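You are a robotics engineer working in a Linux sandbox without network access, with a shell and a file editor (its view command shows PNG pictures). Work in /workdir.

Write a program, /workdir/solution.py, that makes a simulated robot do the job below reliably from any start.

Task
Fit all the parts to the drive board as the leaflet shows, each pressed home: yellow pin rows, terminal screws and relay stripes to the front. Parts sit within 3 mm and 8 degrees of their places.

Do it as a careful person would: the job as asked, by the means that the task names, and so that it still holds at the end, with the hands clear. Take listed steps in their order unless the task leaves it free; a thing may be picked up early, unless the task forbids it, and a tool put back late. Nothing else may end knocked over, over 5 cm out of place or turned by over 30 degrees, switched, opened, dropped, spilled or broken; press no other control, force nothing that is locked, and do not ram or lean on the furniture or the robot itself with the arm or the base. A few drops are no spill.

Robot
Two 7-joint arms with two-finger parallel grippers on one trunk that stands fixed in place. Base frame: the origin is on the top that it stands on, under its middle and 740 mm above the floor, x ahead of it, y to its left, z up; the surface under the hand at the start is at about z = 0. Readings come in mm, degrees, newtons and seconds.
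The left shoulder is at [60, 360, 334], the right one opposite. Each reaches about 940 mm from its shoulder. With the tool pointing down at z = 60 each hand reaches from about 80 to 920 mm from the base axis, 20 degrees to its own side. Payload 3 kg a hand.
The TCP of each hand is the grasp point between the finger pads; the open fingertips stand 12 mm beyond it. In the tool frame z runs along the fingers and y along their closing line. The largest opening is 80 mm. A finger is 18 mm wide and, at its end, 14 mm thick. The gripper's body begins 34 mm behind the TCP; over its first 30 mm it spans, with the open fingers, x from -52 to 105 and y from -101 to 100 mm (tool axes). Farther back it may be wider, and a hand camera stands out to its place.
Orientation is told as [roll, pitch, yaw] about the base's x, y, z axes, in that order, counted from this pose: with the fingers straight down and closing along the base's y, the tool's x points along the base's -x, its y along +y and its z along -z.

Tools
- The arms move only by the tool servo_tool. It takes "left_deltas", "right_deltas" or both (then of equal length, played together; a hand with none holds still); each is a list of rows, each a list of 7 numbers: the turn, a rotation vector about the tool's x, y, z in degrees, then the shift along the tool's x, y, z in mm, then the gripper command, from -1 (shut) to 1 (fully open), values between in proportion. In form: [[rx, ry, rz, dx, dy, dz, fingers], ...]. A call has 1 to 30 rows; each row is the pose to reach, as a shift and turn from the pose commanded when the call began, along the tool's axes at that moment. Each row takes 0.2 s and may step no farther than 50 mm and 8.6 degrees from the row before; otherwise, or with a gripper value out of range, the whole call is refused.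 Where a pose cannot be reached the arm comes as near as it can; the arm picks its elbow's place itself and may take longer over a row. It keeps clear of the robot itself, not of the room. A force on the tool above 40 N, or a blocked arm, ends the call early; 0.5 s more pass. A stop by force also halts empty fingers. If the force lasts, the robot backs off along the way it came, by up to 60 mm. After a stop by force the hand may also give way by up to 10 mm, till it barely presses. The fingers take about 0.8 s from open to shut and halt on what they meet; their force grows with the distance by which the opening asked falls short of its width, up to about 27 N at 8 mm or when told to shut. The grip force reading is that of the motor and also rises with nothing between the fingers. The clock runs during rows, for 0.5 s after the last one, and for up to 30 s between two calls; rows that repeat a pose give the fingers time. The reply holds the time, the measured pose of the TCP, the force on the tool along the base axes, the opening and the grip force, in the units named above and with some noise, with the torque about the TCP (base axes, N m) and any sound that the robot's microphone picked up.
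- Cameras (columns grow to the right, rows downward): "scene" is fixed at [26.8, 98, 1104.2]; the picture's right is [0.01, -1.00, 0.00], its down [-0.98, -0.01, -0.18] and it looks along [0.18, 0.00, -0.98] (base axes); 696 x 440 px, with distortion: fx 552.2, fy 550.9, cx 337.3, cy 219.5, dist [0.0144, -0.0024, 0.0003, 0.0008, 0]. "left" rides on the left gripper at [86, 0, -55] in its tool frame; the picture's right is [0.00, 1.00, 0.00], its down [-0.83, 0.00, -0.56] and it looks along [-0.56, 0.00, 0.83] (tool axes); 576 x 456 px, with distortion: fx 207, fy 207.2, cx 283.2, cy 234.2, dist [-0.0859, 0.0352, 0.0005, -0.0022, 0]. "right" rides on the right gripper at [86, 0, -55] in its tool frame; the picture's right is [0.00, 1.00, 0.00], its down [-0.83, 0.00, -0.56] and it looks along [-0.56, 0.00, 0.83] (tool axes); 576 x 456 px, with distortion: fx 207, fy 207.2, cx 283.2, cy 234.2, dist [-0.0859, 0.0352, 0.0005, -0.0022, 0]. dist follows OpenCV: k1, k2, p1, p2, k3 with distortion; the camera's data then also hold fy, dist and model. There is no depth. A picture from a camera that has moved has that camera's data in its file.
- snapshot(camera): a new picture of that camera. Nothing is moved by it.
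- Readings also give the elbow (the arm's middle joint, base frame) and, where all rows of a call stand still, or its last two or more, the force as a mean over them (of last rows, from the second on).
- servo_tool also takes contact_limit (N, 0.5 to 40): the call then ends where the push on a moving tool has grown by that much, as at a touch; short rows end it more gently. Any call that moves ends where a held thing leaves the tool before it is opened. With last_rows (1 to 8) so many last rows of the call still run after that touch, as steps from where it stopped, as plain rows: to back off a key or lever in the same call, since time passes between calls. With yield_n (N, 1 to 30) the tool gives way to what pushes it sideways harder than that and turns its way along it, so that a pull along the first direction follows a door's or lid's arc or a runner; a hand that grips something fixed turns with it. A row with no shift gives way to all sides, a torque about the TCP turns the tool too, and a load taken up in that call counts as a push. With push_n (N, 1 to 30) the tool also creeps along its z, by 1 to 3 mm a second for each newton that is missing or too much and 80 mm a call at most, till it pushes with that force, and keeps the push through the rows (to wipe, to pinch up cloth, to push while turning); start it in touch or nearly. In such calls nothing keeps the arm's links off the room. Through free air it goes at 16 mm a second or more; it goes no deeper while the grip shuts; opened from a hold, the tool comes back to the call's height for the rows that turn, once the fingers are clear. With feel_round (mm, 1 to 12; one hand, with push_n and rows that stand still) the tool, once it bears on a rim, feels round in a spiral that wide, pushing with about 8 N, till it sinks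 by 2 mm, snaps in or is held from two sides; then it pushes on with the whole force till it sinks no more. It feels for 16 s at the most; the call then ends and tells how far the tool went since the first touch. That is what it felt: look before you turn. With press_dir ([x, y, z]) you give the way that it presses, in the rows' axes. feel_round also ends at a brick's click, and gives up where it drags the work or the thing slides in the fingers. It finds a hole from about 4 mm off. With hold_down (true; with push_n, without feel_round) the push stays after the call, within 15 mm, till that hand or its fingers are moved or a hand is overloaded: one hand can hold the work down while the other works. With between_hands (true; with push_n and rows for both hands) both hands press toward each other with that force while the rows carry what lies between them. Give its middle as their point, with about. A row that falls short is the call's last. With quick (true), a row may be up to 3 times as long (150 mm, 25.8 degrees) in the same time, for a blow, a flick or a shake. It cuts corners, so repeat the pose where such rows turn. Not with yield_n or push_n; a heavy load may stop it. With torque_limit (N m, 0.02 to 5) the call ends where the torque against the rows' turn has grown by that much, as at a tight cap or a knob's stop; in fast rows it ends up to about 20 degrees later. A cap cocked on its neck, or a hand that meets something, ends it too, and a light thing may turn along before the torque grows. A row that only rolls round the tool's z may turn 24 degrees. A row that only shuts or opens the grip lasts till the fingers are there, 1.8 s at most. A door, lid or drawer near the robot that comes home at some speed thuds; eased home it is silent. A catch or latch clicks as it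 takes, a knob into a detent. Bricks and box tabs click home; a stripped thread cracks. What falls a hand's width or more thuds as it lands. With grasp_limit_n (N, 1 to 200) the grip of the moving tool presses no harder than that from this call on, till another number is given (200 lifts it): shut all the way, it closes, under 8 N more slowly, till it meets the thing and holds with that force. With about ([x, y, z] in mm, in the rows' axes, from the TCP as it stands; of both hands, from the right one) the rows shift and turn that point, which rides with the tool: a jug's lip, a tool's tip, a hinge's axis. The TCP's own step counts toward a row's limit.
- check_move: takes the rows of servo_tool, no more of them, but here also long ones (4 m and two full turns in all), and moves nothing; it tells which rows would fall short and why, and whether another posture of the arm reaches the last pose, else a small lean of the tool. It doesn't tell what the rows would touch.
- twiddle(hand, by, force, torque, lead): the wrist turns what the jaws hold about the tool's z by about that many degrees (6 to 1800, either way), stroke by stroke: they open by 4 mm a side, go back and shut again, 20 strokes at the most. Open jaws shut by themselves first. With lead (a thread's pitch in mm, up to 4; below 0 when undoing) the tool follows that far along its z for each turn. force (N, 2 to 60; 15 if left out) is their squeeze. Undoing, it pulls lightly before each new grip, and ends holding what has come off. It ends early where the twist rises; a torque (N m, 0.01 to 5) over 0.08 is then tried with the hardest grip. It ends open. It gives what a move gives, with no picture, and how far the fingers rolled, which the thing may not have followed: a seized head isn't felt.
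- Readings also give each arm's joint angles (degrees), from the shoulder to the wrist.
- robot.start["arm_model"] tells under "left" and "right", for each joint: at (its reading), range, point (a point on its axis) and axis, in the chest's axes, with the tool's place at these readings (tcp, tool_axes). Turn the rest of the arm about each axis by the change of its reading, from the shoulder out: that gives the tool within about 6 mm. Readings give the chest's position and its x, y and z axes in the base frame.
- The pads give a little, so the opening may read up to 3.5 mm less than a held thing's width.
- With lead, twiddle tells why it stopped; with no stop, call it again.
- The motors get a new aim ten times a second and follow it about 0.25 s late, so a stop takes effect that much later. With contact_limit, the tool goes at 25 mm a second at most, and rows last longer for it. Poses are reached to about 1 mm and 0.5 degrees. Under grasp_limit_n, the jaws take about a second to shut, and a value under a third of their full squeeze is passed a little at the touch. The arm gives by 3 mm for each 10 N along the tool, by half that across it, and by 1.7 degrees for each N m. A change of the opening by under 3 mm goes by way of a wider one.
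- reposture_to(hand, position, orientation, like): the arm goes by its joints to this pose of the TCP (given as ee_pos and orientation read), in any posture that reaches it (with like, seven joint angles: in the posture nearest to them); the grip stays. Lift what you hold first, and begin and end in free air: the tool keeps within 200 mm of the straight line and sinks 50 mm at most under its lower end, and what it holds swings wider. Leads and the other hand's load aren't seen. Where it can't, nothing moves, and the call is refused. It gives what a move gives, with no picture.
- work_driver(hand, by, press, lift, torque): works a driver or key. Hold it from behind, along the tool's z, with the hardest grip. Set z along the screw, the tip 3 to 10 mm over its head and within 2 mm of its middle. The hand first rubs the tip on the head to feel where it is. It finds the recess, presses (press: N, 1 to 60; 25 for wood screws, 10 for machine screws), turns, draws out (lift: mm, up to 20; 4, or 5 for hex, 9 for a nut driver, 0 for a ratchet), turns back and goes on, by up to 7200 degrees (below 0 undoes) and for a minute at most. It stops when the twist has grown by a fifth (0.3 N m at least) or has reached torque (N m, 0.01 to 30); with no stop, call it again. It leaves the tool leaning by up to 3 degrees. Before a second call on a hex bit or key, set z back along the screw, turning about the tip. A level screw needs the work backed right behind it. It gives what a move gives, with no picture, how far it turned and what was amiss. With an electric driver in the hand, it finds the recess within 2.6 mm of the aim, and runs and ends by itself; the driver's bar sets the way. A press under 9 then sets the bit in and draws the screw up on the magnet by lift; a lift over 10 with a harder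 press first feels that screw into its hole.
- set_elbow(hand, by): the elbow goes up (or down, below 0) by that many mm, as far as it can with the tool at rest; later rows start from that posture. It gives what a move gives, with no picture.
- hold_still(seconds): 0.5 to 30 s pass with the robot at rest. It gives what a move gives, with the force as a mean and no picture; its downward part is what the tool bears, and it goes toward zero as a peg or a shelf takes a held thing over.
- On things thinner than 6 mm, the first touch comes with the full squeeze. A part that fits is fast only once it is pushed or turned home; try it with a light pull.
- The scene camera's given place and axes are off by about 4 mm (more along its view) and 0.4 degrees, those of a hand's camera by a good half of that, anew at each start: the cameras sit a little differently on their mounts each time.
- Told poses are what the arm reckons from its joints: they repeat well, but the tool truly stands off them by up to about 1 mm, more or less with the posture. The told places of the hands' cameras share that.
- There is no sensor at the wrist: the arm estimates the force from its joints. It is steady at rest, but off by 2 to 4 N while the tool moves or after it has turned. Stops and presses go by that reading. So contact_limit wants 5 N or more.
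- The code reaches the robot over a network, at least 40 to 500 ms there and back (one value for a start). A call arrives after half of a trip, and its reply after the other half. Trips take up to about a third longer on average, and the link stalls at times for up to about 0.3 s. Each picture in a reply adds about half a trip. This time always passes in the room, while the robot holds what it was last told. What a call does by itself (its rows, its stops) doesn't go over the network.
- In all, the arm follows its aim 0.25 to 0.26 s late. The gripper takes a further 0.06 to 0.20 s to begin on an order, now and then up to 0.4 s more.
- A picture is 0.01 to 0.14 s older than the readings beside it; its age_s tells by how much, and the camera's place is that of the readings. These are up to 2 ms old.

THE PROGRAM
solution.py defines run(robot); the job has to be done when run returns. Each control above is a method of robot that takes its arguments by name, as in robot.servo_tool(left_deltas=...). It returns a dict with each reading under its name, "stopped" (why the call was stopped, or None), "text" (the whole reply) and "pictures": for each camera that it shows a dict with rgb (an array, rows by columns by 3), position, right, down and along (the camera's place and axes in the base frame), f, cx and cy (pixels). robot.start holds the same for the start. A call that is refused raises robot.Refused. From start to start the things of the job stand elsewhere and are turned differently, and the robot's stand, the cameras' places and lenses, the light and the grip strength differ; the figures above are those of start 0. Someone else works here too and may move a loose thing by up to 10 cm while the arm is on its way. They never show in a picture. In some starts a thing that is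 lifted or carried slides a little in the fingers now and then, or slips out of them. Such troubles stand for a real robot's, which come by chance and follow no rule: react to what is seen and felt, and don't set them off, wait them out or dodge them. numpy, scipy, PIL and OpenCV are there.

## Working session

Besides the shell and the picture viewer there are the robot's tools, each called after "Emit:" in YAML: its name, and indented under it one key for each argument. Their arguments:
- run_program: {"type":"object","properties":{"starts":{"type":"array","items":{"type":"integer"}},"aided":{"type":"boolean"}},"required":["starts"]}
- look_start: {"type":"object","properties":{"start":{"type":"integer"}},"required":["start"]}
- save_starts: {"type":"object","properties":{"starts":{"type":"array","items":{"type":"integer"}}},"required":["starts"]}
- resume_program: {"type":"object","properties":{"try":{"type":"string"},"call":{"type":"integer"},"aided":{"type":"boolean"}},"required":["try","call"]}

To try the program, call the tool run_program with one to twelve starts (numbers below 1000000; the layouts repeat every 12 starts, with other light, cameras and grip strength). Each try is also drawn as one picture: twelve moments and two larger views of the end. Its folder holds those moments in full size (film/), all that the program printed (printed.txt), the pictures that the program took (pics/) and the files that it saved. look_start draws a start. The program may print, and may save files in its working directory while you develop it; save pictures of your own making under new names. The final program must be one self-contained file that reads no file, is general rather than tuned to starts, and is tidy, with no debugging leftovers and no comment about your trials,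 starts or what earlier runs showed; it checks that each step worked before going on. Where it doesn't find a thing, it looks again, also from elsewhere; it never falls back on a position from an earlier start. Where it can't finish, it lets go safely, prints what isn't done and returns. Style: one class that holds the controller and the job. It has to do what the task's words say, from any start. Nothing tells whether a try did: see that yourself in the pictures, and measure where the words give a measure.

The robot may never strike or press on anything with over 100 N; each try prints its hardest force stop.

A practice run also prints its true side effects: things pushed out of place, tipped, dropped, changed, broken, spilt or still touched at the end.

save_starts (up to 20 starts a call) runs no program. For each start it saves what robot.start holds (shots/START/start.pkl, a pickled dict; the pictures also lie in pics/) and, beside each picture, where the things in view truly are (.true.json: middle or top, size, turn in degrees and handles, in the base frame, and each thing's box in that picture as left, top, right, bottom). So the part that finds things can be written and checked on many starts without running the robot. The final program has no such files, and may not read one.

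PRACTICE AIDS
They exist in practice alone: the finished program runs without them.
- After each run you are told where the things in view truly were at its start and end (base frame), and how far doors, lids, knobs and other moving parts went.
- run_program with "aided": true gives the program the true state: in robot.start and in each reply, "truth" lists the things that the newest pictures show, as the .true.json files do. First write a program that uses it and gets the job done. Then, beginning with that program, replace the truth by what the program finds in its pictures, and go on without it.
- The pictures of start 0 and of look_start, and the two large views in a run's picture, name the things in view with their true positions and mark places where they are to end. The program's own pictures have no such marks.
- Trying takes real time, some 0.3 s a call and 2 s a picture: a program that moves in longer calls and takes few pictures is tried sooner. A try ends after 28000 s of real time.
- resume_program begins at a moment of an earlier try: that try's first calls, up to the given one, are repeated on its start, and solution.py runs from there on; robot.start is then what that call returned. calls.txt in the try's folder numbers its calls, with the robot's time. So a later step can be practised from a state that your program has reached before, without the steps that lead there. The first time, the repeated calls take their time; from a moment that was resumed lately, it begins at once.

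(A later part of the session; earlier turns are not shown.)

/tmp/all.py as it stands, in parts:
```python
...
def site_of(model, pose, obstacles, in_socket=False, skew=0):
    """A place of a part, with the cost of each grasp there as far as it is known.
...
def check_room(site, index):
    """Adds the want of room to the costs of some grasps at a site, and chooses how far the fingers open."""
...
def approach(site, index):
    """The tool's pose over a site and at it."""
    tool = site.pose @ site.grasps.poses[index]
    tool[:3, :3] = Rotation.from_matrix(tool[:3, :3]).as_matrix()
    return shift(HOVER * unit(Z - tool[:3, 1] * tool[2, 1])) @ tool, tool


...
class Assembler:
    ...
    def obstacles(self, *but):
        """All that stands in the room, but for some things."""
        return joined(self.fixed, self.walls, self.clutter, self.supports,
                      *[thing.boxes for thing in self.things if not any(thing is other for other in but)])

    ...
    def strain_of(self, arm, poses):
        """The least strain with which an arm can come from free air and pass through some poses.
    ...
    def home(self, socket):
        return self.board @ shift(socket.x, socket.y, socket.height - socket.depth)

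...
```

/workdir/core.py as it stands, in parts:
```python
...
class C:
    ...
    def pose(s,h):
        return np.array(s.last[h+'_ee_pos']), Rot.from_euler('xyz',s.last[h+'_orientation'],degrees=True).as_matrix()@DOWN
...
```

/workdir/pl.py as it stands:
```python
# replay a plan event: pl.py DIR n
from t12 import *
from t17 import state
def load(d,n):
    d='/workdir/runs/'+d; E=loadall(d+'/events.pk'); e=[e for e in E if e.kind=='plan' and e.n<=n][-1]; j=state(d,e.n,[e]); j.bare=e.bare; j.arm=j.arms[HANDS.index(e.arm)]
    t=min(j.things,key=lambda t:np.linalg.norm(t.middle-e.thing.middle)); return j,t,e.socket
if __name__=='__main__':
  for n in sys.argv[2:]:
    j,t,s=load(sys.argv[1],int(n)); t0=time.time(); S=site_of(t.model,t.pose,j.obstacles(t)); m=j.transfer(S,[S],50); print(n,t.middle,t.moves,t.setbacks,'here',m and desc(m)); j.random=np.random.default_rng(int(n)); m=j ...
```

View /workdir/v/a.png

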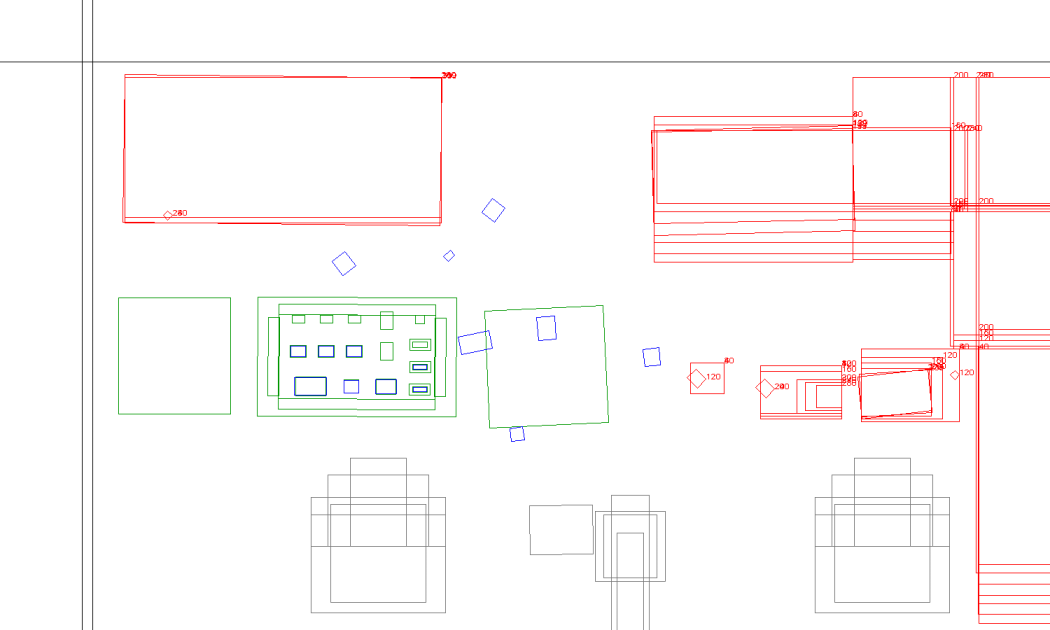

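```bash
cd /workdir && cat src/g_grasps.py src/h_motion.py
```

```text
# ---------------------------------------------------------------- ways to hold a part

HOVER = 30.  # how far over its place a part is taken up or brought in
WEAK = 5.  # the weakness of a grasp that holds a part by a corner or by its pins
FINGER_CORNERS = np.array([(-9, 0, FINGER_END, 1), (9, 0, FINGER_END, 1)], np.float32)
HAND_CORNERS = np.array([pose @ (*corner * half, 1) for pose, half in zip(*HAND_BODY) for corner in CORNERS], np.float32)


@functools.lru_cache(2)
def grasps_of(name):
    """Poses of the tool in a part's frame that hold it, with the width and the weakness of each.

    Those that are turned alike share a number, their way. The lever is how far the hold is off the part's axis.
    """
    model, found = model_of(name), []
    for side in (shift(model.middle) @ pose for pose in (turn(Z, 90), np.eye(4), turn(X, 90))):
        low, high = (bound(carry(inverse(side), model.corners), 1) for bound in (np.min, np.max))
        cells = plane(turn(X, 90), model.radius, model.radius, .8).reshape(-1, 3)
        over = ((cells[:, None] >= low - .1) & (cells[:, None] < high + .1))[..., ::2].all(-1)
        cells, over = cells[over.any(1)].astype(np.float32), over[over.any(1)]
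        faces = np.where(over, np.array([high[:, 1], -low[:, 1]], np.float32)[:, None], -99).max(-1)[:, None]
        for angle in range(0, 360, 5):
            across, _, along = carry(turn(Y, -angle), cells).astype(np.float32).T
            places = plane(shift(0, 0, along.min() + 2) @ turn(X, 90), np.abs(across).max() + 7, 12, 1.)[:, ::2]
            places = places.reshape(-1, 3).astype(np.float32)
            within = np.minimum(9 - np.abs(across - places[:, :1]), FINGER_END - along + places[:, 2:])
            reach = np.where(within > -1.5, faces, -99).max(-1)
            touch = np.clip(within / 2 + .25, 0, 1) * ((faces > reach[..., None] - 1).all(0) & (along > places[:, 2:] - 6))
            firm = touch.sum(1) > 4
            places, reach, touch = places[firm], reach[:, firm], touch[firm]
            places[:, 1] = (reach[0] - reach[1]) / 2
            lever = np.linalg.norm(carry(side, touch @ cells / touch.sum(1)[:, None])[:, :2], axis=1)
            for flip in (0, 180):
                poses = np.tile(turn(Z, flip), (len(places), 1, 1))
                poses[:, :3, 3] = places
                found.append(dict(poses=side @ turn(Y, angle) @ poses, width=reach.sum(0), lever=lever,
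                                  weakness=15 / np.sqrt(touch.sum(1)), way=np.full(len(places), len(found))))
    return Record(**{key: np.concatenate([some[key] for some in found]).astype(np.float32) for key in found[0]})


@functools.cache
def landings_of(name):
    """Ways to set a part down: the direction that is up when it is let go, and the one when it has come to rest."""
    model = model_of(name)
    corners = model.corners.reshape(-1, 3) - model.centre

    def settled(up):
        for _ in range(60):
            ups = unit(up + .03 * SIGHTS)
            up = ups[(ups @ corners.T).min(1).argmax()]
        return (model.rests @ up).argmax()

    landings = [(up, up) for index, up in enumerate(model.rests)
                if all(settled(unit(up + .1 * way)) == index for way in (X, Y, Z, -X, -Y, -Z))]
    for axis in (X, Y, -X, -Y):
        ups = [turn(axis, angle)[2, :3] for angle in range(0, 140, 5)]
        ends = [settled(up) for up in ups]
        landings += [(ups[k - 2], model.rests[ends[k - 2]]) for k in range(4, len(ups))
                     if ends[k - 4] == ends[k - 1] != ends[k]]
    return sorted(landings, key=lambda landing: -landing[0][2] - 2 * landing[1][2])


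def site_of(model, pose, obstacles, in_socket=False, skew=0):
    """A place of a part, with the cost of each grasp there as far as it is known.

    With a skew, the grasps are turned about the upright by that angle and take the part by its corners.
    """
    grasps, corners = grasps_of(model.name), carry(pose, model.corners.reshape(-1, 3))
    pose = about(carry(pose, model.centre), turn(Z, skew)) @ pose
    ups = np.einsum('i,nij->nj', pose[2].astype(np.float32), grasps.poses)
    usable = (ups[:, 2] < -.33) & ((FINGER_CORNERS @ ups.T).min(0) > corners[:, 2].min() - 1)
    usable[usable] = (HAND_CORNERS @ ups[usable].T).min(0) > 0
    costs = (np.arccos(np.clip(-ups[:, 2], -1, 1)) / .8) ** 2 + grasps.lever / (4 if in_socket else 30) + abs(skew) / 30
    return Record(pose=pose, corners=corners, obstacles=within_reach(obstacles, pose[:3, 3], 230), grasps=grasps,
                  costs=np.where(usable, costs, np.inf).astype(np.float16), openings=np.zeros(len(costs), np.float16),
                  in_socket=in_socket, skew=skew, strains={})


def finger_gap(tools, openings, obstacles):
    """For N poses of the tool, each with its own opening, the gap between the fingers and some boxes."""
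    poses, halves = finger_boxes(0)
    poses = np.tile(poses, (len(tools), 1, 1, 1))
    poses[..., 1, 3] += np.sign(poses[..., 1, 3]) * openings[:, None] / 2
    return box_gap(tools[:, None] @ poses, halves, obstacles, 3)


def check_room(site, index):
    """Adds the want of room to the costs of some grasps at a site, and chooses how far the fingers open."""
    tools = site.pose @ site.grasps.poses[index]
    near, raised = within_reach(site.obstacles, site.pose[:3, 3], 110), shift(0, 0, 3) @ tools

    def cost(gap, least, ample, weight):
        return np.where(gap < least, np.inf, weight * np.maximum(1 - gap / ample, 0) ** 2)

    spans = 2 * np.abs(site.corners @ tools[:, :3, 1].T - dot(tools[:, :3, 1], tools[:, :3, 3])).max(0)
    openings = spans + np.array([(7, 5) if site.in_socket else (11, 7, 4)]).T
    open_costs = [cost(finger_gap(raised, opening, near), .6, 3, 4) + .5 * k ** 2 for k, opening in enumerate(openings)]
    site.openings[index] = np.choose(np.argmin(open_costs, 0), openings)
    body = tool_gap(tools, HAND_BODY, site.obstacles, 12)
    site.costs[index] += (np.min(open_costs, 0) + cost(body, .3, 12, 3) + cost(body, .3, 2.5, 6)
                          + cost(finger_gap(tools, site.grasps.width[index] - 3 * site.in_socket, near), .1, 3, .5))


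def approach(site, index):
    """The tool's pose over a site and at it."""
    tool = site.pose @ site.grasps.poses[index]
    tool[:3, :3] = Rotation.from_matrix(tool[:3, :3]).as_matrix()
    return shift(HOVER * unit(Z - tool[:3, 1] * tool[2, 1])) @ tool, tool


def tools_at(point, angles):
    """N poses of the tool at a point, from their yaw, pitch and roll."""
    tools = np.tile(shift(point), (len(angles), 1, 1))
    tools[:, :3, :3] = Rotation.from_euler('ZYX', angles, degrees=True).as_matrix()
    return tools @ DOWN


def strokes_for(thing, push, obstacles, angles, random):
    """Ways to push a part along with one fingertip: the cost, the tool's first pose and the opening, the best first.

    The search starts from some angles of the tool.
    """
    model, way, obstacles = thing.model, unit(push), within_reach(obstacles, thing.middle, 230)
    frame = shift(carry(thing.pose, model.centre)) @ leaning(X, way)
    cells = plane(frame @ shift(-40, 0, 0) @ turn(Y, 90), model.radius, model.radius, 1.).reshape(-1, 3)
    cells = cells[np.isfinite(ray_reach(cells, way + 0 * cells, placed(thing.pose, model.blocks)))]

    def rated(trials, stages):
        """A trial is a row of the tool's angles, the fingertip's place, and the opening, signed for the finger."""
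        tools, tips, openings = tools_at(0, trials[:, :3]), carry(frame, trials[:, 3:6]), np.abs(trials[:, 6])
        axes, sideways = tools[:, :3, :3], np.copysign(openings / 2 + 7, trials[:, 6])
        tools[:, :3, 3] = tips - axes[..., 2] * FINGER_END - axes[..., 1] * sideways[:, None]
        met = np.less(*ray_spans((cells - tips[:, None]) @ axes, (way @ axes)[:, None], (-8, -6, -20), (8, 6, -1)))
        aside = np.linalg.norm(met @ carry(inverse(frame), cells)[:, 1:], axis=1) / (met.sum(1) + 1e-9)
        slightness, askew = 15 / np.sqrt(met.sum(1) + 1) + aside / 2, 1 - np.abs(way @ axes)[:, :2].max(1)
        track = [shift(share * push) @ tools for share in np.linspace(0, 1, stages)]
        fingers = np.min([finger_gap(stage, openings, obstacles) for stage in track], 0)
        body = np.min([tool_gap(stage, HAND_BODY, obstacles, 12) for stage in track], 0)
        faults = np.maximum((.6 - fingers, 1.5 - body, 2.5 - finger_gap(tools, openings, thing.boxes), 40 * (askew - .3),
                             (1 - met.sum(1) / 2) * np.linalg.norm(trials[:, 4:6], axis=1) / 4), 0).sum(0)
        costs = np.where(faults < .1, slightness + 30 * askew + 3 * (1 - body / 12) ** 2, np.inf)
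        return faults + np.maximum(slightness, 4) / 20, costs, tools, openings

    low, high = np.array([(-999, -55, -40, -model.radius - 14, -12, -10, -79), (999, 55, 40, -10, 12, 10, 79)])
    best = np.c_[random.choice(angles, 120), random.uniform(low, high, (120, 7))[:, 3:]]
    for spread in np.geomspace(3, .3, 30):
        steps = random.normal(size=(len(best), 8, 7)) * spread * (3, 2, 2, 1, 1, 1, 8) * np.linspace(0, 1, 8)[:, None]
        trials = np.clip(best[:, None] + steps, low, high)
        best = trials[range(len(best)), rated(trials.reshape(-1, 7), 1)[0].reshape(len(best), -1).argmin(1)]
    return sorted((stroke for stroke in zip(*rated(best, 8)[1:]) if stroke[0] < np.inf), key=lambda stroke: stroke[0])


# ---------------------------------------------------------------- the controller and the job

PARKED = np.array([0., -15., 0., 85., 0., 110., 0.])
JOINT_REACH = np.radians([800., 800., 550., 550., 280., 280., 130.])  # how far a degree of each joint moves the hand
FREE_AIR = 52.  # the gap that the hand keeps when the arm goes by its joints
BODY_GAP = 38.  # the gap that the robot keeps to itself
GIVE = .15  # how far the arm gives across the tool for each newton; along the tool it is twice that
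SURE = 3.  # the merit of a find that is beyond doubt
SEARCH = ((0, 0), (1.5, 0), (-1.5, 0), (0, 1.2), (0, -1.2), (3, 0), (-3, 0))  # along the pads, and across them


class Setback(Exception):
    """A step that could not be done as planned."""


class Assembler:
    """Finds the parts and fits them, with one arm at work at a time while the other is parked."""

    def __init__(self, robot):
        self.robot, self.reading = robot, robot.start
        self.random = np.random.default_rng(0)
        self.arms = [Record(name=hand, frame=np.eye(4), mount=np.eye(4), calibrated=False, offsets=[],
                            opening=self.reading[hand + '_grip_width'], held=None, goal=np.eye(4), mishaps=[],
                            lens=lens_of(robot.start['pictures'][hand])) for hand in HANDS]
        for self.arm in self.arms:
            self.arm.aim, self.arm.rest = self.tool(), self.joints()
        self.fixed = joined(FIXED_PARTS, boxes_of([(-45, 45, -30, 30, -50, 10)],
                                                  camera_pose(robot.start['pictures']['scene'])))
        self.walls = self.clutter = self.supports = NO_BOXES
        self.board, self.last_sound = None, ''
        self.things, self.lost_at, self.mistakes = [], {}, {name: [] for name in LOOKS}

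    # ------------------------------------------------------------ readings and clearances

    def tool(self):
        """The measured pose of the working hand."""
        pose = shift(np.array(self.reading[self.arm.name + '_ee_pos']))
        angles = self.reading[self.arm.name + '_orientation']
        pose[:3, :3] = Rotation.from_euler('xyz', angles, degrees=True).as_matrix()
        return self.arm.frame @ pose @ DOWN

    def joints(self):
        return np.array(self.reading[self.arm.name + '_joint angles'], float)

    def width(self):
        return self.reading[self.arm.name + '_grip_width']

    def obstacles(self, *but):
        """All that stands in the room, but for some things."""
        return joined(self.fixed, self.walls, self.clutter, self.supports,
                      *[thing.boxes for thing in self.things if not any(thing is other for other in but)])

    def riding(self):
        """The working hand with what it holds, in the tool's frame."""
        held = self.arm.held
        hand = hand_boxes(round(max(self.arm.opening, self.width())))
        return joined(hand, placed(held.pose, held.model.boxes)) if held else hand

    def slack(self, arm, joints):
        """For N postures, the room that an arm's links have beyond their margins."""
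        other = self.arms[arm is self.arms[0]]
        other_tool, other_centres = (a[0] for a in arm_shape(other.name, other.rest))
        tools, centres = arm_shape(arm.name, joints)
        links = centres[:, SPHERE_LINK >= 1], SPHERE_RADIUS[SPHERE_LINK >= 1]
        body = joined(placed(other_tool, HAND_BODY), ARM_FEET)
        to_body = np.min([sphere_gaps(*links, body).min((1, 2)), tool_gap(tools, HAND_BODY, body, 60) + 12,
                          spheres_gap(*links, other_centres, SPHERE_RADIUS), own_gap(tools, centres),
                          hand_to_spheres(tools, HAND_BODY, other_centres, SPHERE_RADIUS)], 0)
        room = within_reach(joined(self.fixed, self.walls, self.clutter, self.supports), links[0], 100)
        return np.minimum(to_body - BODY_GAP, sphere_gaps(*links, room).min((1, 2), initial=38) - 14)

    def leeway(self, arm, joints):
        """For N postures, the least room that an arm's links (in mm) and joints (in degrees) have to spare."""
        return np.minimum(self.slack(arm, joints), joint_room(joints).min(1) - 1) if len(joints) else np.zeros(0)

    def ease(self, arm, joints, poses):
        """For N postures, how easily the arm follows the tool through some poses, and the postures it ends in.

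        The ease is below zero where it can't follow.
        """
        track, keeps_up = followed(arm.name, joints, between(poses, 20., 7.))
        ease = self.leeway(arm, track.reshape(-1, 7)).reshape(len(joints), -1).min(1)
        return np.where(keeps_up, ease, -99), track[:, -1]

    def postures_at(self, arm, pose):
        """The postures in which an arm can hold a pose and the effort of each, the easiest first."""
        joints = postures(arm.name, pose)
        joints = joints[::len(joints) // 60 + 1]
        ease = self.leeway(arm, joints)
        joints, ease = joints[ease > 0], ease[ease > 0]
        effort = strain(joints, ease) + .25 * np.linalg.norm(joints - self.reading[arm.name + '_joint angles'], axis=1)
        return joints[np.argsort(effort)], np.sort(effort)

    def effort(self, arm, pose):
        return self.postures_at(arm, pose)[1].min(initial=np.inf)

    def postures_for(self, arm, poses):
        """The postures from which an arm can pass through some poses and the strain of each, the easiest first."""
        ends = self.postures_at(arm, poses[-1])[0]
        ends = np.concatenate([ends[:3], ends[3:30:min(len(ends) // 12 + 1, 3)]])
        if not len(ends):
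            return ends, np.zeros(0)
        ease, joints = self.ease(arm, ends, [poses[-1], *poses[::-1]])
        joints, strains = joints[ease > 0], strain(ends, ease)[ease > 0]
        return joints[np.argsort(strains)], np.sort(strains)

    def winding_way(self, arm, pose, joints):
        """A way in small steps from a pose to free air that an arm can follow from one of some postures, or None."""
        riding, obstacles, ways = self.riding(), self.obstacles(), np.tile(pose, (len(joints), 1, 1, 1))
        least_gap = min(tool_gap(pose[None], riding, obstacles)[0] - .5, 8)
        least_ease = min(self.leeway(arm, joints).max(initial=-99) - 1, 0)
        while len(ways) and ways.shape[1] < 28:
            picks = self.random.integers(len(ways), size=150)
            steps = self.random.uniform(-1, 1, (len(picks), 6)) * (3.5, 3.5, 3.5, 10, 10, 10)
            tools = ways[picks, -1] @ [nudge(step) for step in steps]
            track, keeps_up = followed(arm.name, joints[picks], tools[None])
            gaps, ease = tool_gap(tools, riding, obstacles, FREE_AIR + 1), self.leeway(arm, track[:, 0])
            order = np.argsort(-gaps - 2 * np.minimum(ease, 8))
            kept = order[(keeps_up & (ease > least_ease) & (gaps > least_gap))[order]][:20]
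            ways, joints = np.concatenate([ways[picks], tools[:, None]], 1)[kept], track[kept, 0]
            if len(kept) and gaps[kept[0]] > FREE_AIR:
                return list(ways[0])
        return None

    def ways_out(self, arm, pose, joints, winding=3):
        """Ways from a pose to where the hand is well clear of everything: short straight ones, then some that wind."""
        riding, obstacles = self.riding(), self.obstacles()
        if tool_gap(pose[None], riding, obstacles, FREE_AIR + 1)[0] > FREE_AIR:
            yield [pose]
            return
        leans = [Z + turn(Z, angle)[:3, 0] * lean for lean in (.5, 1.2, 3) for angle in range(0, 360, 30)]
        tools = np.array([[shift(way * length) @ pose for length in np.r_[0:150:10, 150:420:25]]
                          for way in unit(np.array([Z, Z - pose[:3, 2], *leans]))])
        gaps = tool_gap(tools.reshape(-1, 4, 4), riding, obstacles, FREE_AIR + 1).reshape(len(tools), -1)
        gaps[np.minimum.accumulate(gaps, 1) < np.minimum(gaps[:, :1] - .5, 5)] = -np.inf
        ends = (gaps > FREE_AIR).argmax(1)
        order = np.argsort(ends + 2 * (np.arange(len(ends)) > 0))
        yield from ([pose, tools[index, ends[index]]] for index in order[ends[order] > 0][:10])
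        yield from filter(None, (self.winding_way(arm, pose, joints) for _ in range(winding)))

    # ------------------------------------------------------------ moving

    def slide(self, *goals, step=30., rest=0, **options):
        """Moves the tool along straight lines. With a contact limit, it tells whether the tool met something."""
        arm = self.arm
        poses = list(between([arm.aim, *(goals or [arm.aim])], step, 6.))
        poses += poses[-1:] * rest
        for first in range(0, len(poses), 28):
            moves = inverse(arm.aim) @ poses[first:first + 28]
            rows = np.array([[*rotation_vector(move), *move[:3, 3], min(arm.opening / 40 - 1, 1)] for move in moves])
            self.reading = self.robot.servo_tool(**{arm.name + '_deltas': rows.tolist()}, **options)
            stopped = self.reading['stopped'] or next((key for key in self.reading if 'out of reach' in key), None)
            arm.aim = self.tool() if stopped else arm.aim @ moves[-1]
            self.last_sound = self.reading.get('heard') or self.last_sound
            if stopped:
                if 'contact_limit' not in options:
                    raise Setback(f'the {arm.name} arm stopped: {stopped}')
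                return True
        return False

    def is_clear(self, way):
        """Whether the hand keeps a gap along a way, which may be narrow only toward a narrow end."""
        tools = np.array([way[0], *between(way, 6., 3.)])
        gaps = tool_gap(tools, self.riding(), self.obstacles(), 12)
        steps = np.arange(len(gaps))
        return (gaps >= np.minimum(np.minimum(gaps[0] + steps, gaps[-1] + steps[::-1]) - 2, 10)).all()

    def ways_to(self, goal, detours):
        """Clear ways of the tool to a pose: straight, over the top, and by some detours, the short ones first."""
        aim, ways = self.arm.aim, []
        for number, lift in enumerate([0, 25, 60, *self.random.uniform(0, 70, detours)]):
            a, b = (shift(0, 0, max(aim[2, 3], goal[2, 3]) + lift - end[2, 3]) @ end for end in (aim, goal))
            bend = about(a[:3, 3], turn(Z, self.random.uniform(-175, 175))) @ a
            bend[:2, 3] = (a + b)[:2, 3] / 2 + self.random.normal(size=2) * 50
            ways.append([aim, a, b, goal] if number < 3 else [aim, a, bend, b, goal])
        ways[3:] = sorted(ways[3:], key=lambda way: np.sum([difference(*step) for step in zip(way, way[1:])]))
        return filter(self.is_clear, [[aim, goal], *ways])

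    def go(self, *poses):
        """Brings the tool to the first of some poses, in a posture from which it can follow the others.

        A part is carried low and slowly, and swung by the joints only where nothing else will do.
        """
        arm, way, present = self.arm, None, np.inf
        arm.goal = goal = poses[0]
        for way in itertools.islice(self.ways_to(goal, 100 if arm.held else 0), 30 if arm.held else 1):
            ease, end = self.ease(arm, self.joints()[None], [*way, *poses[1:]])
            if ease[0] > 0:
                present = 0 if arm.held else strain(end, ease)[0]
                break
        way = (present > 45 and self.go_round(poses, easier_than=present - 35)) or (present < np.inf and way)
        if not way:
            raise Setback(f'the {arm.name} arm finds no way there')
        if way[1:]:
            self.slide(*way[1:], step=16 if arm.held else 30)
        for _ in range(2):
            if max(difference(arm.aim, self.tool())) < 2:
                return
            arm.aim = self.tool()
            if max(difference(arm.aim, goal)) < 10:
                self.slide(goal)
            else:
                break
        raise Setback(f'the {arm.name} arm fell short')

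    def go_round(self, poses, easier_than):
        """Brings the arm by its joints to free air near the first of some poses, if that suits them better.

        Returns the rest of the way, or None.
        """
        ways = self.ways_out(self.arm, poses[0], self.postures_for(self.arm, poses)[0])
        for way in itertools.islice(ways, 4 if easier_than < np.inf else None):
            joints, strains = self.postures_for(self.arm, [*way[::-1], *poses[1:]])
            if any(self.swing(posture) for posture in joints[strains < easier_than][:2]):
                return way[::-1]
        return None

    def swing(self, posture):
        """Brings the arm to a posture through free air; tells whether there was a way."""
        arm, joints = self.arm, self.joints()[None]
        least_ease = min(self.leeway(arm, joints)[0], 0) - 3
        exits = ((way, *self.ease(arm, joints, [arm.aim, *way])) for way in self.ways_out(arm, arm.aim, joints))
        for way, _, (last,) in itertools.islice((way_out for way_out in exits if way_out[1][0] >= least_ease), 2):
            route = self.route(last, posture)
            if route:
                break
        else:
            return False
        if way[1:]:
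            self.slide(*way[1:])
        for start, node in zip([last, *route], route):
            steps = np.linspace(start, node, int(np.abs((node - start)[:6]).max() // 50) + 2)
            for step in zip(steps, steps[1:]):
                self.reposture(*step)
        return True

    def reposture(self, start, goal, splits=2):
        """Moves the arm by its joints; a move that is refused is tried again in two halves."""
        arm = self.arm
        pose = arm_shape(arm.name, goal)[0][0] @ DOWN
        angles = Rotation.from_matrix(pose[:3, :3]).as_euler('xyz', degrees=True)
        try:
            self.reading = self.robot.reposture_to(hand=arm.name, position=pose[:3, 3].tolist(),
                                                   orientation=angles.tolist(), like=goal.tolist())
        except self.robot.Refused as refusal:
            if not splits:
                raise Setback(f'the {arm.name} arm did not move: {refusal}') from None
            self.reposture(start, (start + goal) / 2, splits - 1)
            return self.reposture((start + goal) / 2, goal, splits - 1)
        arm.aim = self.tool() if self.reading['stopped'] else arm.frame @ pose @ DOWN
        if self.reading['stopped']:
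            raise Setback(f"the {arm.name} arm stopped: {self.reading['stopped']}")

    def route(self, start, goal):
        """Postures that lead from one to another in straight moves of the joints; none if no way is found."""
        riding, obstacles, ends = self.riding(), self.obstacles(), np.array([start, goal])

        def room(joints, gap):
            tools = arm_shape(self.arm.name, joints)[0]
            return np.min([self.slack(self.arm, joints) - 8, tool_gap(tools, riding, obstacles, gap + 1) - gap,
                           -100 * tools[:, 2, 2] - 35, joints[:, 1] + 40], 0)

        def free(a, b):
            way = np.linspace(a, b, int(np.linalg.norm((b - a) * JOINT_REACH) / 15) + 2)
            away = np.linalg.norm((way[:, None] - ends) * JOINT_REACH, axis=-1)
            allowed = np.minimum(0, (tight + away / 25).min(1))
            return all((room(way[::every], 40) >= allowed[::every]).all() for every in (8, 1))

        tight = np.minimum(room(ends, 40), 0) - 1
        if free(start, goal):
            return [goal]
        trees = [[[start]], [[goal]]]
        for attempt in range(300):
            mine, other = trees[attempt % 2], trees[1 - attempt % 2]
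            aim = self.random.dirichlet((1, 1, 1)) @ [start, goal, PARKED]
            aim = np.clip(aim + self.random.normal(size=7) * min(50, 5 + attempt / 3), JOINT_LOW + 8, JOINT_HIGH - 8)
            branch = min(mine, key=lambda way: np.linalg.norm((way[-1] - aim) * JOINT_REACH))
            nodes = branch[-1] + np.outer((1, .5, .2), aim - branch[-1])
            node = next((node for node in nodes[room(nodes, FREE_AIR) > 0] if free(branch[-1], node)), None)
            if node is None:
                continue
            mine.append(branch + [node])
            twin = min(other, key=lambda way: np.linalg.norm((way[-1] - node) * JOINT_REACH))
            if free(node, twin[-1]):
                way, short, at = (mine[-1] + twin[::-1])[::-1 if attempt % 2 else 1], [], 0
                while at < len(way) - 1:
                    at = next(k for k in range(len(way) - 1, at, -1) if k == at + 1 or free(way[at], way[k]))
                    short.append(way[at])
                return short
        return []

    def park(self):
        if np.abs(self.joints() - PARKED).max() > 15 and not self.swing(PARKED):
            raise Setback(f'the {self.arm.name} arm finds no way to its parking place')
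        self.arm.rest = self.joints()

    def use(self, arm):
        if arm is not self.arm:
            self.park()
            self.arm = arm
```

```bash
cd /workdir && cat src/a_geometry.py
```

```text
"""Fits the modules, fuses, terminal plugs and relays to the drive board.

Lengths are in mm and angles in degrees. A pose is a 4 x 4 matrix. A set of
boxes is a pair of arrays: their poses and their half sizes.
"""
import contextlib
import functools
import itertools
from types import SimpleNamespace as Record

import cv2
import numpy as np
from PIL import Image, ImageDraw, ImageFont
from scipy import ndimage
from scipy.optimize import least_squares
from scipy.spatial import ConvexHull
from scipy.spatial.transform import Rotation

# ---------------------------------------------------------------- geometry

X, Y, Z = np.eye(3)
CORNERS = np.array(list(itertools.product((-1., 1.), repeat=3)))


def shift(x, y=None, z=None):
    pose = np.eye(4)
    pose[:3, 3] = x if y is None else (x, y, z)
    return pose


def turn(axis, degrees=1.):
    """A turn about an axis; the axis alone is taken as a rotation vector."""
    pose = np.eye(4)
    pose[:3, :3] = cv2.Rodrigues(np.radians(np.asarray(axis, float) * degrees))[0]
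    return pose


def nudge(step):
    """The pose of a rotation vector and a shift, in that order."""
    return shift(step[3:6]) @ turn(step[:3])


def about(point, move):
    """A move whose turn goes round a point."""
    return shift(point) @ move @ shift(-point)


def leaning(a, b):
    """The least turn that brings one direction to another."""
    return turn(unit(np.cross(a + 1e-7 * (X + Y), b)), np.degrees(np.arccos(np.clip(a @ b, -1, 1))))


def inverse(pose):
    return np.linalg.inv(pose)


def carry(pose, points):
    """Points given in the pose's frame, told in the outer frame."""
    return np.asarray(points, float) @ pose[:3, :3].T + pose[:3, 3]


def rotation_vector(pose):
    return Rotation.from_matrix(pose[:3, :3]).as_rotvec(degrees=True)


def difference(a, b):
    """The distance and the angle between two poses."""
    cosine = ((a[:3, :3] * b[:3, :3]).sum() - 1) / 2
    return np.linalg.norm(a[:3, 3] - b[:3, 3]), np.degrees(np.arccos(np.clip(cosine, -1, 1)))


def between(poses, length=12., angle=5.):
    """Poses in even steps along straight lines from the first of the given ones to the last."""
    steps = []
    for a, b in zip(poses, poses[1:]):
        move = inverse(a) @ b
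        count = int(max(np.divide(difference(a, b), (length, angle)))) + 1
        whole = np.r_[rotation_vector(move), move[:3, 3]]
        steps += [a @ nudge(whole * (k + 1) / count) for k in range(count)]
    return np.array(steps)


def unit(vector):
    return vector / np.maximum(np.linalg.norm(vector, axis=-1, keepdims=True), 1e-9)


def dot(a, b):
    return (a * b).sum(-1)


def boxes_of(spans, pose=np.eye(4)):
    """Boxes from rows of (x0, x1, y0, y1, z0, z1) in the pose's frame."""
    spans = np.array(spans, float).reshape(-1, 3, 2)
    poses = np.tile(pose, (len(spans), 1, 1))
    poses[:, :3, 3] = carry(pose, spans.mean(2))
    return poses, np.abs(spans[:, :, 1] - spans[:, :, 0]) / 2


NO_BOXES = boxes_of([])


def joined(*box_sets):
    return tuple(np.concatenate(arrays) for arrays in zip(NO_BOXES, *box_sets))


def placed(pose, boxes):
    return pose @ boxes[0], boxes[1]


def bounds(boxes):
    """The lowest and the highest x, y and z of each box."""
    poses, halves = boxes
    return poses[:, :3, 3] + np.multiply.outer((-1, 1), dot(np.abs(poses[:, :3, :3]), halves[:, None]))


def within_reach(boxes, points, reach):
    """Those boxes that may lie within reach of some points."""
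    (low, high), points = bounds(boxes), np.reshape(points, (-1, 3))
    near = ((low < points.max(0, initial=-np.inf) + reach) & (high > points.min(0, initial=np.inf) - reach)).all(1)
    return boxes[0][near], boxes[1][near]


def taller(boxes, height):
    tall = bounds(boxes)[1][:, 2] > height
    return boxes[0][tall], boxes[1][tall]


def ray_spans(origins, rays, low, high):
    """How far along each ray it enters a box, and where it leaves it."""
    inverted = 1 / np.where(rays == 0, 1e-9, rays)
    a, b = (low - origins) * inverted, (high - origins) * inverted
    return np.maximum(np.minimum(a, b).max(-1), 0), np.maximum(a, b).min(-1)


def ray_reach(origins, rays, boxes):
    """How far each ray goes till it meets one of the boxes."""
    reach = np.full(rays.shape[:-1], np.inf)
    for pose, half in zip(*boxes):
        enter, leave = ray_spans(carry(inverse(pose), origins), rays @ pose[:3, :3], -half, half)
        reach = np.where(enter < leave, np.minimum(reach, enter), reach)
    return reach


def ground_under(points, boxes):
    """The height of what lies under some points, which may be a little way into it."""
    return points[..., 2] + 6 - ray_reach(points + 6 * Z, 0 * points - Z, boxes)


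def box_gap(poses, halves, fixed, cap):
    """For each of N places of B moving boxes, the least gap to the fixed boxes (cap at most)."""
    gaps, radii = np.full(len(poses), float(cap)), np.linalg.norm(halves, axis=-1)
    fixed_poses, fixed_halves = fixed = within_reach(fixed, poses[..., :3, 3], radii.max() + cap)
    near = sphere_gaps(poses[..., :3, 3], radii, fixed) < cap
    n, b, m = np.nonzero(near)
    if not len(n):
        return gaps
    to_fixed = fixed_poses[m, :3, :3].transpose(0, 2, 1)
    axes = to_fixed @ poses[n, b, :3, :3]
    offset = np.einsum('kij,kj->ki', to_fixed, poses[n, b, :3, 3] - fixed_poses[m, :3, 3])
    mine, other = np.broadcast_to(halves, poses.shape[:2] + (3,))[n, b], fixed_halves[m]
    size = np.abs(axes)
    gap = (np.abs(offset) - other - np.einsum('kij,kj->ki', size, mine)).max(1)
    n, axes, offset, mine, other, size, gap = (
        a[gap < cap] for a in (n, axes, offset, mine, other, size, gap))
    along_mine = np.abs(np.einsum('kij,ki->kj', axes, offset)) - mine - np.einsum('kij,ki->kj', size, other)
    gap = np.maximum(gap, along_mine.max(1, initial=-np.inf))
    u, v = [1, 2, 0], [2, 0, 1]
    for i in range(3):
        across = (np.abs(offset[:, [v[i]]] * axes[:, u[i]] - offset[:, [u[i]]] * axes[:, v[i]])
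                  - other[:, [u[i]]] * size[:, v[i]] - other[:, [v[i]]] * size[:, u[i]]
                  - mine[:, u] * size[:, i, v] - mine[:, v] * size[:, i, u])
        length = np.sqrt(np.maximum(1 - axes[:, i] ** 2, 1e-9))
        gap = np.maximum(gap, np.where(length > 1e-2, across / length, -np.inf).max(1, initial=-np.inf))
    np.minimum.at(gaps, n, gap)
    return gaps


def sphere_gaps(centres, radii, fixed):
    """The gap of every sphere to every fixed box, along a new last axis."""
    centres, radii, poses, halves = (np.asarray(array, np.float32) for array in (centres, radii, *fixed))
    squares = 0.
    for i in range(3):
        axis = poses[:, :3, i]
        beyond = np.abs(centres @ axis.T - dot(axis, poses[:, :3, 3])) - halves[:, i]
        squares = squares + np.maximum(beyond, 0) ** 2
    return np.sqrt(squares) - radii[..., None]


# ---------------------------------------------------------------- the robot's shape

HANDS = ('left', 'right')
DOWN = np.diag([-1., 1., -1., 1.])
MIRROR = {'left': np.diag([1., -1., 1., 1.]), 'right': np.eye(4)}
SHOULDER = np.array([60., -360., 334.])  # of the right arm; the left arm is its mirror image
LINKS = ((0, 0, 0), (0, 0, -90), (0, 316, 90), (82.5, 0, 90), (-82.5, 384, -90), (0, 0, 90), (88, 0, 90))
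TOOL_LENGTH = 207.
LINK_STEPS = np.array([shift(a, 0, 0) @ turn(X, twist) @ shift(0, 0, d) for a, d, twist in LINKS])
TOOL_STEP = shift(0, 0, TOOL_LENGTH) @ turn(Z, 180)
JOINT_SIGN = np.array([1., 1., 1., -1., 1., -1., 1.])
JOINT_ZERO = np.array([0., 0., 0., 0., 0., 180., 0.])
JOINT_LOW = np.array([-164., -99., -164., 6., -164., -33., -209.])
JOINT_HIGH = np.array([164., 99., 164., 174., 164., 179., 119.])
ARM_SPHERES = np.array([  # link, centre, radius
    (0, 0, 0, -300, 74), (0, 0, 0, -240, 64), (0, 0, 0, -180, 59), (0, 0, 0, -130, 59), (0, 0, -30, -75, 58),
    (0, 0, -75, 0, 62), (0, 0, -25, 0, 59),
    (1, 0, 0, 25, 59), (1, 0, 0, 75, 62), (1, 0, -75, 30, 58), (1, 0, -130, 0, 59), (1, 0, -175, 0, 59),
    (2, 0, 0, -100, 59), (2, 0, 0, -60, 57), (2, 42, 28, -30, 57), (2, 82, 64, 0, 61), (2, 82, 20, 0, 59),
    (3, 0, 0, 20, 59), (3, 0, 0, 64, 61), (3, -42, 30, 28, 57), (3, -82, 60, 0, 57), (3, -82, 100, 0, 59),
    (4, 0, 0, -235, 59), (4, 0, 20, -195, 54), (4, 0, 55, -150, 46), (4, 0, 72, -105, 44), (4, 0, 80, -60, 46),
    (4, 0, 80, 0, 56), (4, 0, 45, 0, 52),
    (5, 0, 0, 0, 52), (5, 45, 10, 0, 52), (5, 88, 40, 0, 53), (5, 88, -12, 0, 52), (6, 0, 0, 62, 48)], float)
SPHERE_LINK = ARM_SPHERES[:, 0].astype(int)
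SPHERE_RADIUS = ARM_SPHERES[:, 4]
FINGER_END = 12.
CAMERA = np.array([[0, -.827, -.562, 85.7], [1, 0, 0, 0], [0, -.562, .827, -54.6], [0, 0, 0, 1]])
HAND_BODY = joined(
    boxes_of([(-18, 18, -97, 97, -50, -34), (-25, 25, -101, 101, -60, -41), (-32, 32, -104, 104, -100, -56),
              (-52, -20, -16, 16, -75, -43), (-27, 27, -104, 104, -138, -100), (-43, 43, -43, 43, -150, -97)]),
    boxes_of([(-12, 12, -12, 12, -25, 0)], CAMERA),
    boxes_of([(-36, 36, -6, 6, -6, 6)], shift(60, 0, -82) @ turn(Y, -26)))
ARM_FEET = boxes_of([row for side in (360, -360) for row in ((-95, 45, side - 96, side + 96, 0, 40),
                                                             (-80, 60, side - 68, side + 68, 0, 140))])
TRUNK = joined(boxes_of([(-125, 73, -27, 27, 76, 106), (-50, 50, -50, 50, 0, 30), (-45, 45, -38, 38, 0, 76)]),
               boxes_of([(-19, 19, -19, 19, 0, 1200)], shift(0, 0, 100) @ turn(Y, -14)))
FIXED_PARTS = joined(TRUNK, ARM_FEET, *[boxes_of([(0, 70, -96, 96, 0, 16), (0, 102, -72, 72, 0, 20),
                                                  (0, 126, -40, 40, 0, 100)], shift(0, side, 0)) for side in (360, -360)])


def link_poses(joints):
    """The poses of the right arm's seven links and its tool, for N postures."""
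    angles = np.radians(np.atleast_2d(joints) * JOINT_SIGN + JOINT_ZERO)
    turns = np.tile(np.eye(4), angles.shape + (1, 1))
    turns[..., 0, 0] = turns[..., 1, 1] = np.cos(angles)
    turns[..., 1, 0], turns[..., 0, 1] = np.sin(angles), -np.sin(angles)
    steps = [*(LINK_STEPS @ turns).swapaxes(0, 1), TOOL_STEP]
    return np.stack(list(itertools.accumulate(steps, np.matmul, initial=shift(SHOULDER)))[1:], 1)


def arm_shape(hand, joints):
    """The tool's pose and the centres of the arm's spheres, for N postures."""
    poses, mirror = link_poses(joints), MIRROR[hand]
    links = poses[:, SPHERE_LINK]
    centres = np.einsum('nsij,sj->nsi', links[..., :3, :3], ARM_SPHERES[:, 1:4]) + links[..., :3, 3]
    return mirror @ poses[:, 7] @ mirror, centres * mirror.diagonal()[:3]


def postures(hand, tool, last_joint=None, margin=1.):
    """All postures that reach the tool's pose, for a range of angles of the last joint."""
    tool = MIRROR[hand] @ tool @ MIRROR[hand]
    if last_joint is None:
        last_joint = np.arange(JOINT_LOW[6] + 2, JOINT_HIGH[6], 3.)
    t7 = np.radians(last_joint)
    x6 = np.sin(t7)[:, None] * tool[:3, 1] - np.cos(t7)[:, None] * tool[:3, 0]
    y6 = -tool[:3, 2]
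    reach = SHOULDER - (tool[:3, 3] + TOOL_LENGTH * y6 - LINKS[6][0] * x6)
    upper, lower, crank = LINKS[2][1], LINKS[4][1], LINKS[3][0]
    l1, l2 = np.hypot(upper, crank), np.hypot(lower, crank)
    found = []
    with np.errstate(invalid='ignore'):
        t4 = (np.arctan2(upper, crank) + np.arctan2(lower, crank) - 2 * np.pi
              + np.arccos((l1 * l1 + l2 * l2 - dot(reach, reach)) / (2 * l1 * l2)))
        c4, s4 = np.cos(t4)[:, None], np.sin(t4)[:, None]
        across, along = crank - crank * c4 - upper * s4, crank * s4 - upper * c4 - lower
        a, b = dot(reach, x6), reach @ y6
        for wrist in (1, -1):
            t6 = np.arctan2(a, b) + wrist * np.arccos(along[:, 0] / np.hypot(a, b))
            c6, s6 = np.cos(t6)[:, None], np.sin(t6)[:, None]
            z5, x5 = s6 * x6 + c6 * y6, c6 * x6 - s6 * y6
            x4 = unit((reach - along * z5) / across)
            t5 = np.arctan2(-dot(x5, np.cross(x4, z5)), dot(x5, x4))
            x3, z3 = c4 * x4 - s4 * z5, s4 * x4 + c4 * z5
            t1, t2 = np.arctan2(z3[:, 1], z3[:, 0]), np.arccos(z3[:, 2])
            z2 = np.stack([-np.sin(t1), np.cos(t1), 0 * t1], 1)
            t3 = np.arctan2(dot(x3, z2), dot(x3, np.cross(z2, z3)))
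            found += [np.stack([t1, t2, t3, t4, t5, t6, t7], 1),
                      np.stack([t1 + np.pi, -t2, t3 + np.pi, t4, t5, t6, t7], 1)]
    joints = (np.degrees(np.concatenate(found)) - JOINT_ZERO) * JOINT_SIGN
    joints = (joints[np.isfinite(joints).all(1)] - JOINT_LOW) % 360 + JOINT_LOW
    return joints[joint_room(joints).min(1) >= margin]


def followed(hand, joints, tools):
    """How N postures change as the tool passes through some poses, and whether each keeps up with it."""
    track, keeps_up = [], np.ones(len(joints), bool)
    for tool in MIRROR[hand] @ tools @ MIRROR[hand]:
        for _ in range(3):
            poses = link_poses(joints)
            axes, at = poses[:, :7, :3, 2] * JOINT_SIGN[:, None], poses[:, 7, :3]
            miss = np.c_[tool[..., :3, 3] - at[..., 3], 100 * np.cross(at[..., :3], tool[..., :3, :3], axis=-2).sum(-1)]
            rates = np.concatenate([np.cross(axes, at[:, None, :, 3] - poses[:, :7, :3, 3]), 200 * axes], -1)
            free = rates * np.clip(joint_room(joints) / 6, .01, 1)[..., None]
            step = free @ np.linalg.solve(rates.swapaxes(1, 2) @ free + np.eye(6), miss[..., None])
            joints = np.clip(joints + np.clip(np.degrees(step[..., 0]), -9, 9), JOINT_LOW, JOINT_HIGH)
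        keeps_up &= np.abs(miss).max(1) < 1
        track.append(joints)
    return np.stack(track, 1), keeps_up


def joint_room(joints):
    return np.minimum(joints - JOINT_LOW, JOINT_HIGH - joints)


@functools.cache
def finger_boxes(opening):
    """The boxes of both fingers in the tool's frame."""
    sides = [turn(Z, angle) @ shift(0, opening / 2, 0) for angle in (0, 180)]
    return joined(*[boxes_of([(-9, 9, 0, 14, -8, FINGER_END)], side) for side in sides],
                  *[boxes_of([(-9.5, 9.5, -11, 0, -46, -4)], side @ shift(0, 14, FINGER_END) @ turn(X, 19))
                    for side in sides])


def tool_gap(tools, boxes, fixed, cap=20.):
    """For N poses of the tool, the least gap between boxes that ride on it and fixed ones."""
    return box_gap(tools[:, None] @ boxes[0], boxes[1], fixed, cap)


def hand_boxes(opening):
    return joined(HAND_BODY, finger_boxes(opening))


def hand_to_spheres(tools, boxes, centres, radii):
    """For N poses of the tool, the least gap between boxes that ride on it and spheres."""
    in_tool = (centres - tools[:, None, :3, 3]) @ tools[:, :3, :3]
    return sphere_gaps(in_tool, radii, boxes).min((1, 2))


def spheres_gap(centres, radii, other_centres, other_radii):
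    """For N places of some spheres, the least gap to other spheres."""
    squares = (dot(centres, centres)[..., None] + dot(other_centres, other_centres)[..., None, :]
               - 2 * centres @ other_centres.swapaxes(-1, -2))
    return (np.sqrt(np.abs(squares)) - radii[:, None] - other_radii).min((-1, -2))


def own_gap(tools, centres):
    """For N postures, the least gap between the hand or wrist and the same arm's lower links."""
    number = np.arange(len(SPHERE_LINK)) - np.argmax(SPHERE_LINK == 4)
    lower, wrist = SPHERE_LINK <= 1, number >= 3
    near = lower | ((number >= 0) & (number < 4))
    return np.minimum(spheres_gap(centres[:, lower], SPHERE_RADIUS[lower], centres[:, wrist], SPHERE_RADIUS[wrist] - 5),
                      hand_to_spheres(tools, HAND_BODY, centres[:, near], SPHERE_RADIUS[near]))


def strain(joints, ease):
    """How awkward N postures are, given the room that each has."""
    twist = np.maximum(np.abs(joints[:, [0, 2, 4]]) - (90, 60, 70), 0).sum(1)
    return np.maximum(20 - ease, 0) ** 2 / 3 + np.linalg.norm(joints * (.2, .1, .4, 0, .3, 0, 0), axis=1) + twist
```

```bash
cd /workdir && grep -n "^SOCKETS" -B12 -A22 src/c_board.py; cat > b.py <<'E'
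from pl import *
j,t,s=load(sys.argv[1],int(sys.argv[2])); model=t.model; ob=j.obstacles(t); home=j.home(s)
S=site_of(model,home,ob,in_socket=True); g=S.grasps
idx=np.flatnonzero(np.isfinite(S.costs))
for k in range(0,len(idx),500): check_room(S,idx[k:k+500])
rows=[]
for w in np.unique(g.way[idx]):
    I=idx[g.way[idx]==w]; c=g.weakness[I]+S.costs[I]; i=I[c.argmin()]; T=S.pose@g.poses[i]
    if not np.isfinite(c.min()): continue
    tilt=np.degrees(np.arccos(min(1,-T[2,2])))*np.sign(T[2,0])
    rows.append(('xyz'[np.abs(g.poses[i][:3,1]).argmax()],round(tilt),(-T[:2,2]).round(1).tolist(),'c%.1f w%.1f'%(S.costs[i],g.weakness[i]),g.poses[i][:3,3].round(1).tolist(),[round(min(j.strain_of(a,approach(S,i)),999)) for a in j.arms]))
for r in sorted(rows): print(*r)
E
python b.py 021_start124 837 | awk '$1=="x" && ($2>=40 || $2<=-15)'
```

```text
5-
6-BOARD_HEIGHT = 21.5
7-BOARD_HALF = (112, 75)
8-LABELS = (  # the print on the board: text, x, y, width, height
9-    ('MOTOR A', -84.3, 43.5, 26.5, 4.1), ('MOTOR B', -44.6, 43.5, 26.3, 4.1), ('MOTOR C', -4.3, 43.5, 26.7, 4.1),
10-    ('DRIVER A', -84.05, -5.1, 27.8, 4.1), ('DRIVER B', -44.3, -5., 27.6, 4.1), ('DRIVER C', -4.1, -4.9, 27.6, 4.1),
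11-    ('RELAY A', 42.1, 34.7, 24.7, 4.1), ('RELAY B', 41.9, -9.2, 24.4, 4.1), ('12 V IN', 89.5, 43.6, 19.1, 4.1),
12-    ('10 A', 89.7, 6.95, 11.6, 4.1), ('15 A', 89.65, -24.95, 11.6, 4.1), ('20 A', 89.4, -56.9, 11.9, 4.1),
13-    ('PROCESSOR', -65.85, -59.6, 28.6, 3.2), ('GYRO', -8.2, -55.85, 17., 4.1), ('RADIO', 42.05, -57.1, 18., 4.1),
14-    ('BALL', -91.5, -69.35, 16., 4.6), ('ROBOT', -70.5, -69.3, 22., 4.6), ('DRIVE', -49., -69.25, 18.2, 4.6),
15-    ('BOARD', -26.6, -69.25, 22., 4.6), ('REV C', -2.65, -69.2, 18.5, 4.6))
16-PRINT_STEP = .33
17:SOCKETS = [  # in the leaflet's order, with how deep the part goes in
18-    Record(name=name, x=x, y=y, length=length, width=width, height=height, depth=depth)
19-    for name, places, length, width, height, depth in (
20-        ('white radio module', [(42, -42)], 28, 22, 8.5, 6),
21-        ('purple gyro module', [(-8, -42)], 20.5, 19.5, 8.5, 6),
22-        ('blue processor module', [(-66, -42)], 43, 27, 8.5, 6),
23-        ('red driver module', [(-84, 8), (-44, 8), (-4, 8)], 23, 17, 8.5, 6),
24-        ('yellow blade fuse', [(90, -46)], 21, 7.5, 8.5, 6.5),
25-        ('blue blade fuse', [(90, -14)], 21, 7.5, 8.5, 6.5),
26-        ('red blade fuse', [(90, 18)], 21, 7.5, 8.5, 6.5),
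27-        ('orange terminal plug', [(90, 54)], 13, 11.6, 8.5, 8),
28-        ('green terminal plug', [(-84, 54), (-44, 54), (-4, 54)], 18, 11.6, 8.5, 8),
29-        ('black relay', [(42, 52), (42, 8)], 18, 25, 10.5, 9))
30-    for x, y in places]
31-SOCKET_BOXES = boxes_of([(s.x - s.length / 2, s.x + s.length / 2, s.y - s.width / 2, s.y + s.width / 2, 0, s.height)
32-                         for s in SOCKETS])
33-BOARD_BOXES = boxes_of([  # the base plate, the face, the room under it, the clamps, the coloured fields of the fuses
34-    (-142, 142, -85, 85, -BOARD_HEIGHT, -15.5), (-112, 112, -75, 75, -1.6, 0), (-112, 112, -60, 60, -15.5, -1),
35-    (111, 127, -56, 56, -15.5, 3), (-127, -111, -56, 56, -15.5, 3),
36-    *[(s.x - 15, s.x + 15, s.y - 8, s.y + 8, 0, .1) for s in SOCKETS if 'fuse' in s.name]])
37-
38-
39-@functools.cache
x -55 [0.8, -0.0] c3.6 w4.8 [0.0, 2.9000000953674316, 29.700000762939453] [999, 999]
x -50 [-0.8, 0.0] c3.2 w2.7 [-0.0, -7.900000095367432, 22.5] [999, 999]
x -50 [0.8, -0.0] c1.6 w2.5 [0.0, 3.299999952316284, 26.5] [999, 999]
x -45 [-0.7, 0.0] c1.1 w2.3 [-0.0, -2.0999999046325684, 25.600000381469727] [999, 999]
x -45 [0.7, -0.0] c1.1 w1.9 [0.0, 2.0999999046325684, 22.700000762939453] [999, 999]
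x -40 [-0.6, 0.0] c0.9 w2.0 [-0.0, -1.100000023841858, 23.100000381469727] [999, 999]
x -40 [0.6, -0.0] c0.9 w2.0 [0.0, 1.100000023841858, 23.100000381469727] [999, 999]
x -35 [-0.6, 0.0] c0.6 w2.0 [-0.0, -0.10000000149011612, 23.399999618530273] [999, 999]
x -35 [0.6, -0.0] c0.6 w2.0 [0.0, 0.10000000149011612, 23.399999618530273] [999, 999]
x -30 [-0.5, 0.0] c0.5 w2.0 [0.0, 0.20000000298023224, 23.100000381469727] [999, 999]
x -30 [0.5, -0.0] c0.5 w2.0 [-0.0, -0.20000000298023224, 23.100000381469727] [999, 999]
x -25 [-0.4, 0.0] c0.3 w2.0 [0.0, 2.200000047683716, 23.600000381469727] [999, 999]
x -25 [0.4, -0.0] c0.3 w2.0 [-0.0, -2.200000047683716, 23.600000381469727] [999, 30]
x -20 [-0.3, 0.0] c0.3 w2.0 [0.0, 1.5, 22.799999237060547] [999, 999]
x -20 [0.3, -0.0] c0.3 w2.0 [-0.0, -1.5, 22.799999237060547] [999, 14]
x -15 [-0.3, 0.0] c0.1 w2.0 [0.0, 3.5999999046325684, 22.899999618530273] [999, 59]
x -15 [0.3, -0.0] c0.1 w2.0 [-0.0, -3.5999999046325684, 22.899999618530273] [999, 14]
x 40 [-0.6, 0.0] c1.5 w2.2 [-0.0, -2.4000000953674316, 24.700000762939453] [999, 999]
x 40 [0.6, -0.0] c0.9 w2.0 [0.0, 1.100000023841858, 23.100000381469727] [999, 999]
x 45 [-0.7, 0.0] c2.3 w2.7 [-0.0, -4.900000095367432, 25.600000381469727] [999, 999]
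x 45 [0.7, -0.0] c1.1 w1.9 [0.0, 2.0999999046325684, 22.700000762939453] [999, 999]
x 50 [-0.8, 0.0] c3.4 w4.3 [-0.0, -5.599999904632568, 28.399999618530273] [999, 999]
x 50 [0.8, -0.0] c1.2 w2.1 [0.0, 3.0, 23.600000381469727] [999, 999]
x 55 [0.8, -0.0] c1.5 w2.0 [0.0, 3.9000000953674316, 23.0] [999, 999]
x 60 [0.9, -0.0] c1.8 w2.1 [0.0, 5.400000095367432, 22.899999618530273] [999, 999]
x 65 [0.9, -0.0] c2.4 w2.2 [0.0, 7.0, 22.5] [999, 999]
x 70 [0.9, -0.0] c3.5 w2.2 [0.0, 7.199999809265137, 22.600000381469727] [999, 999]
```

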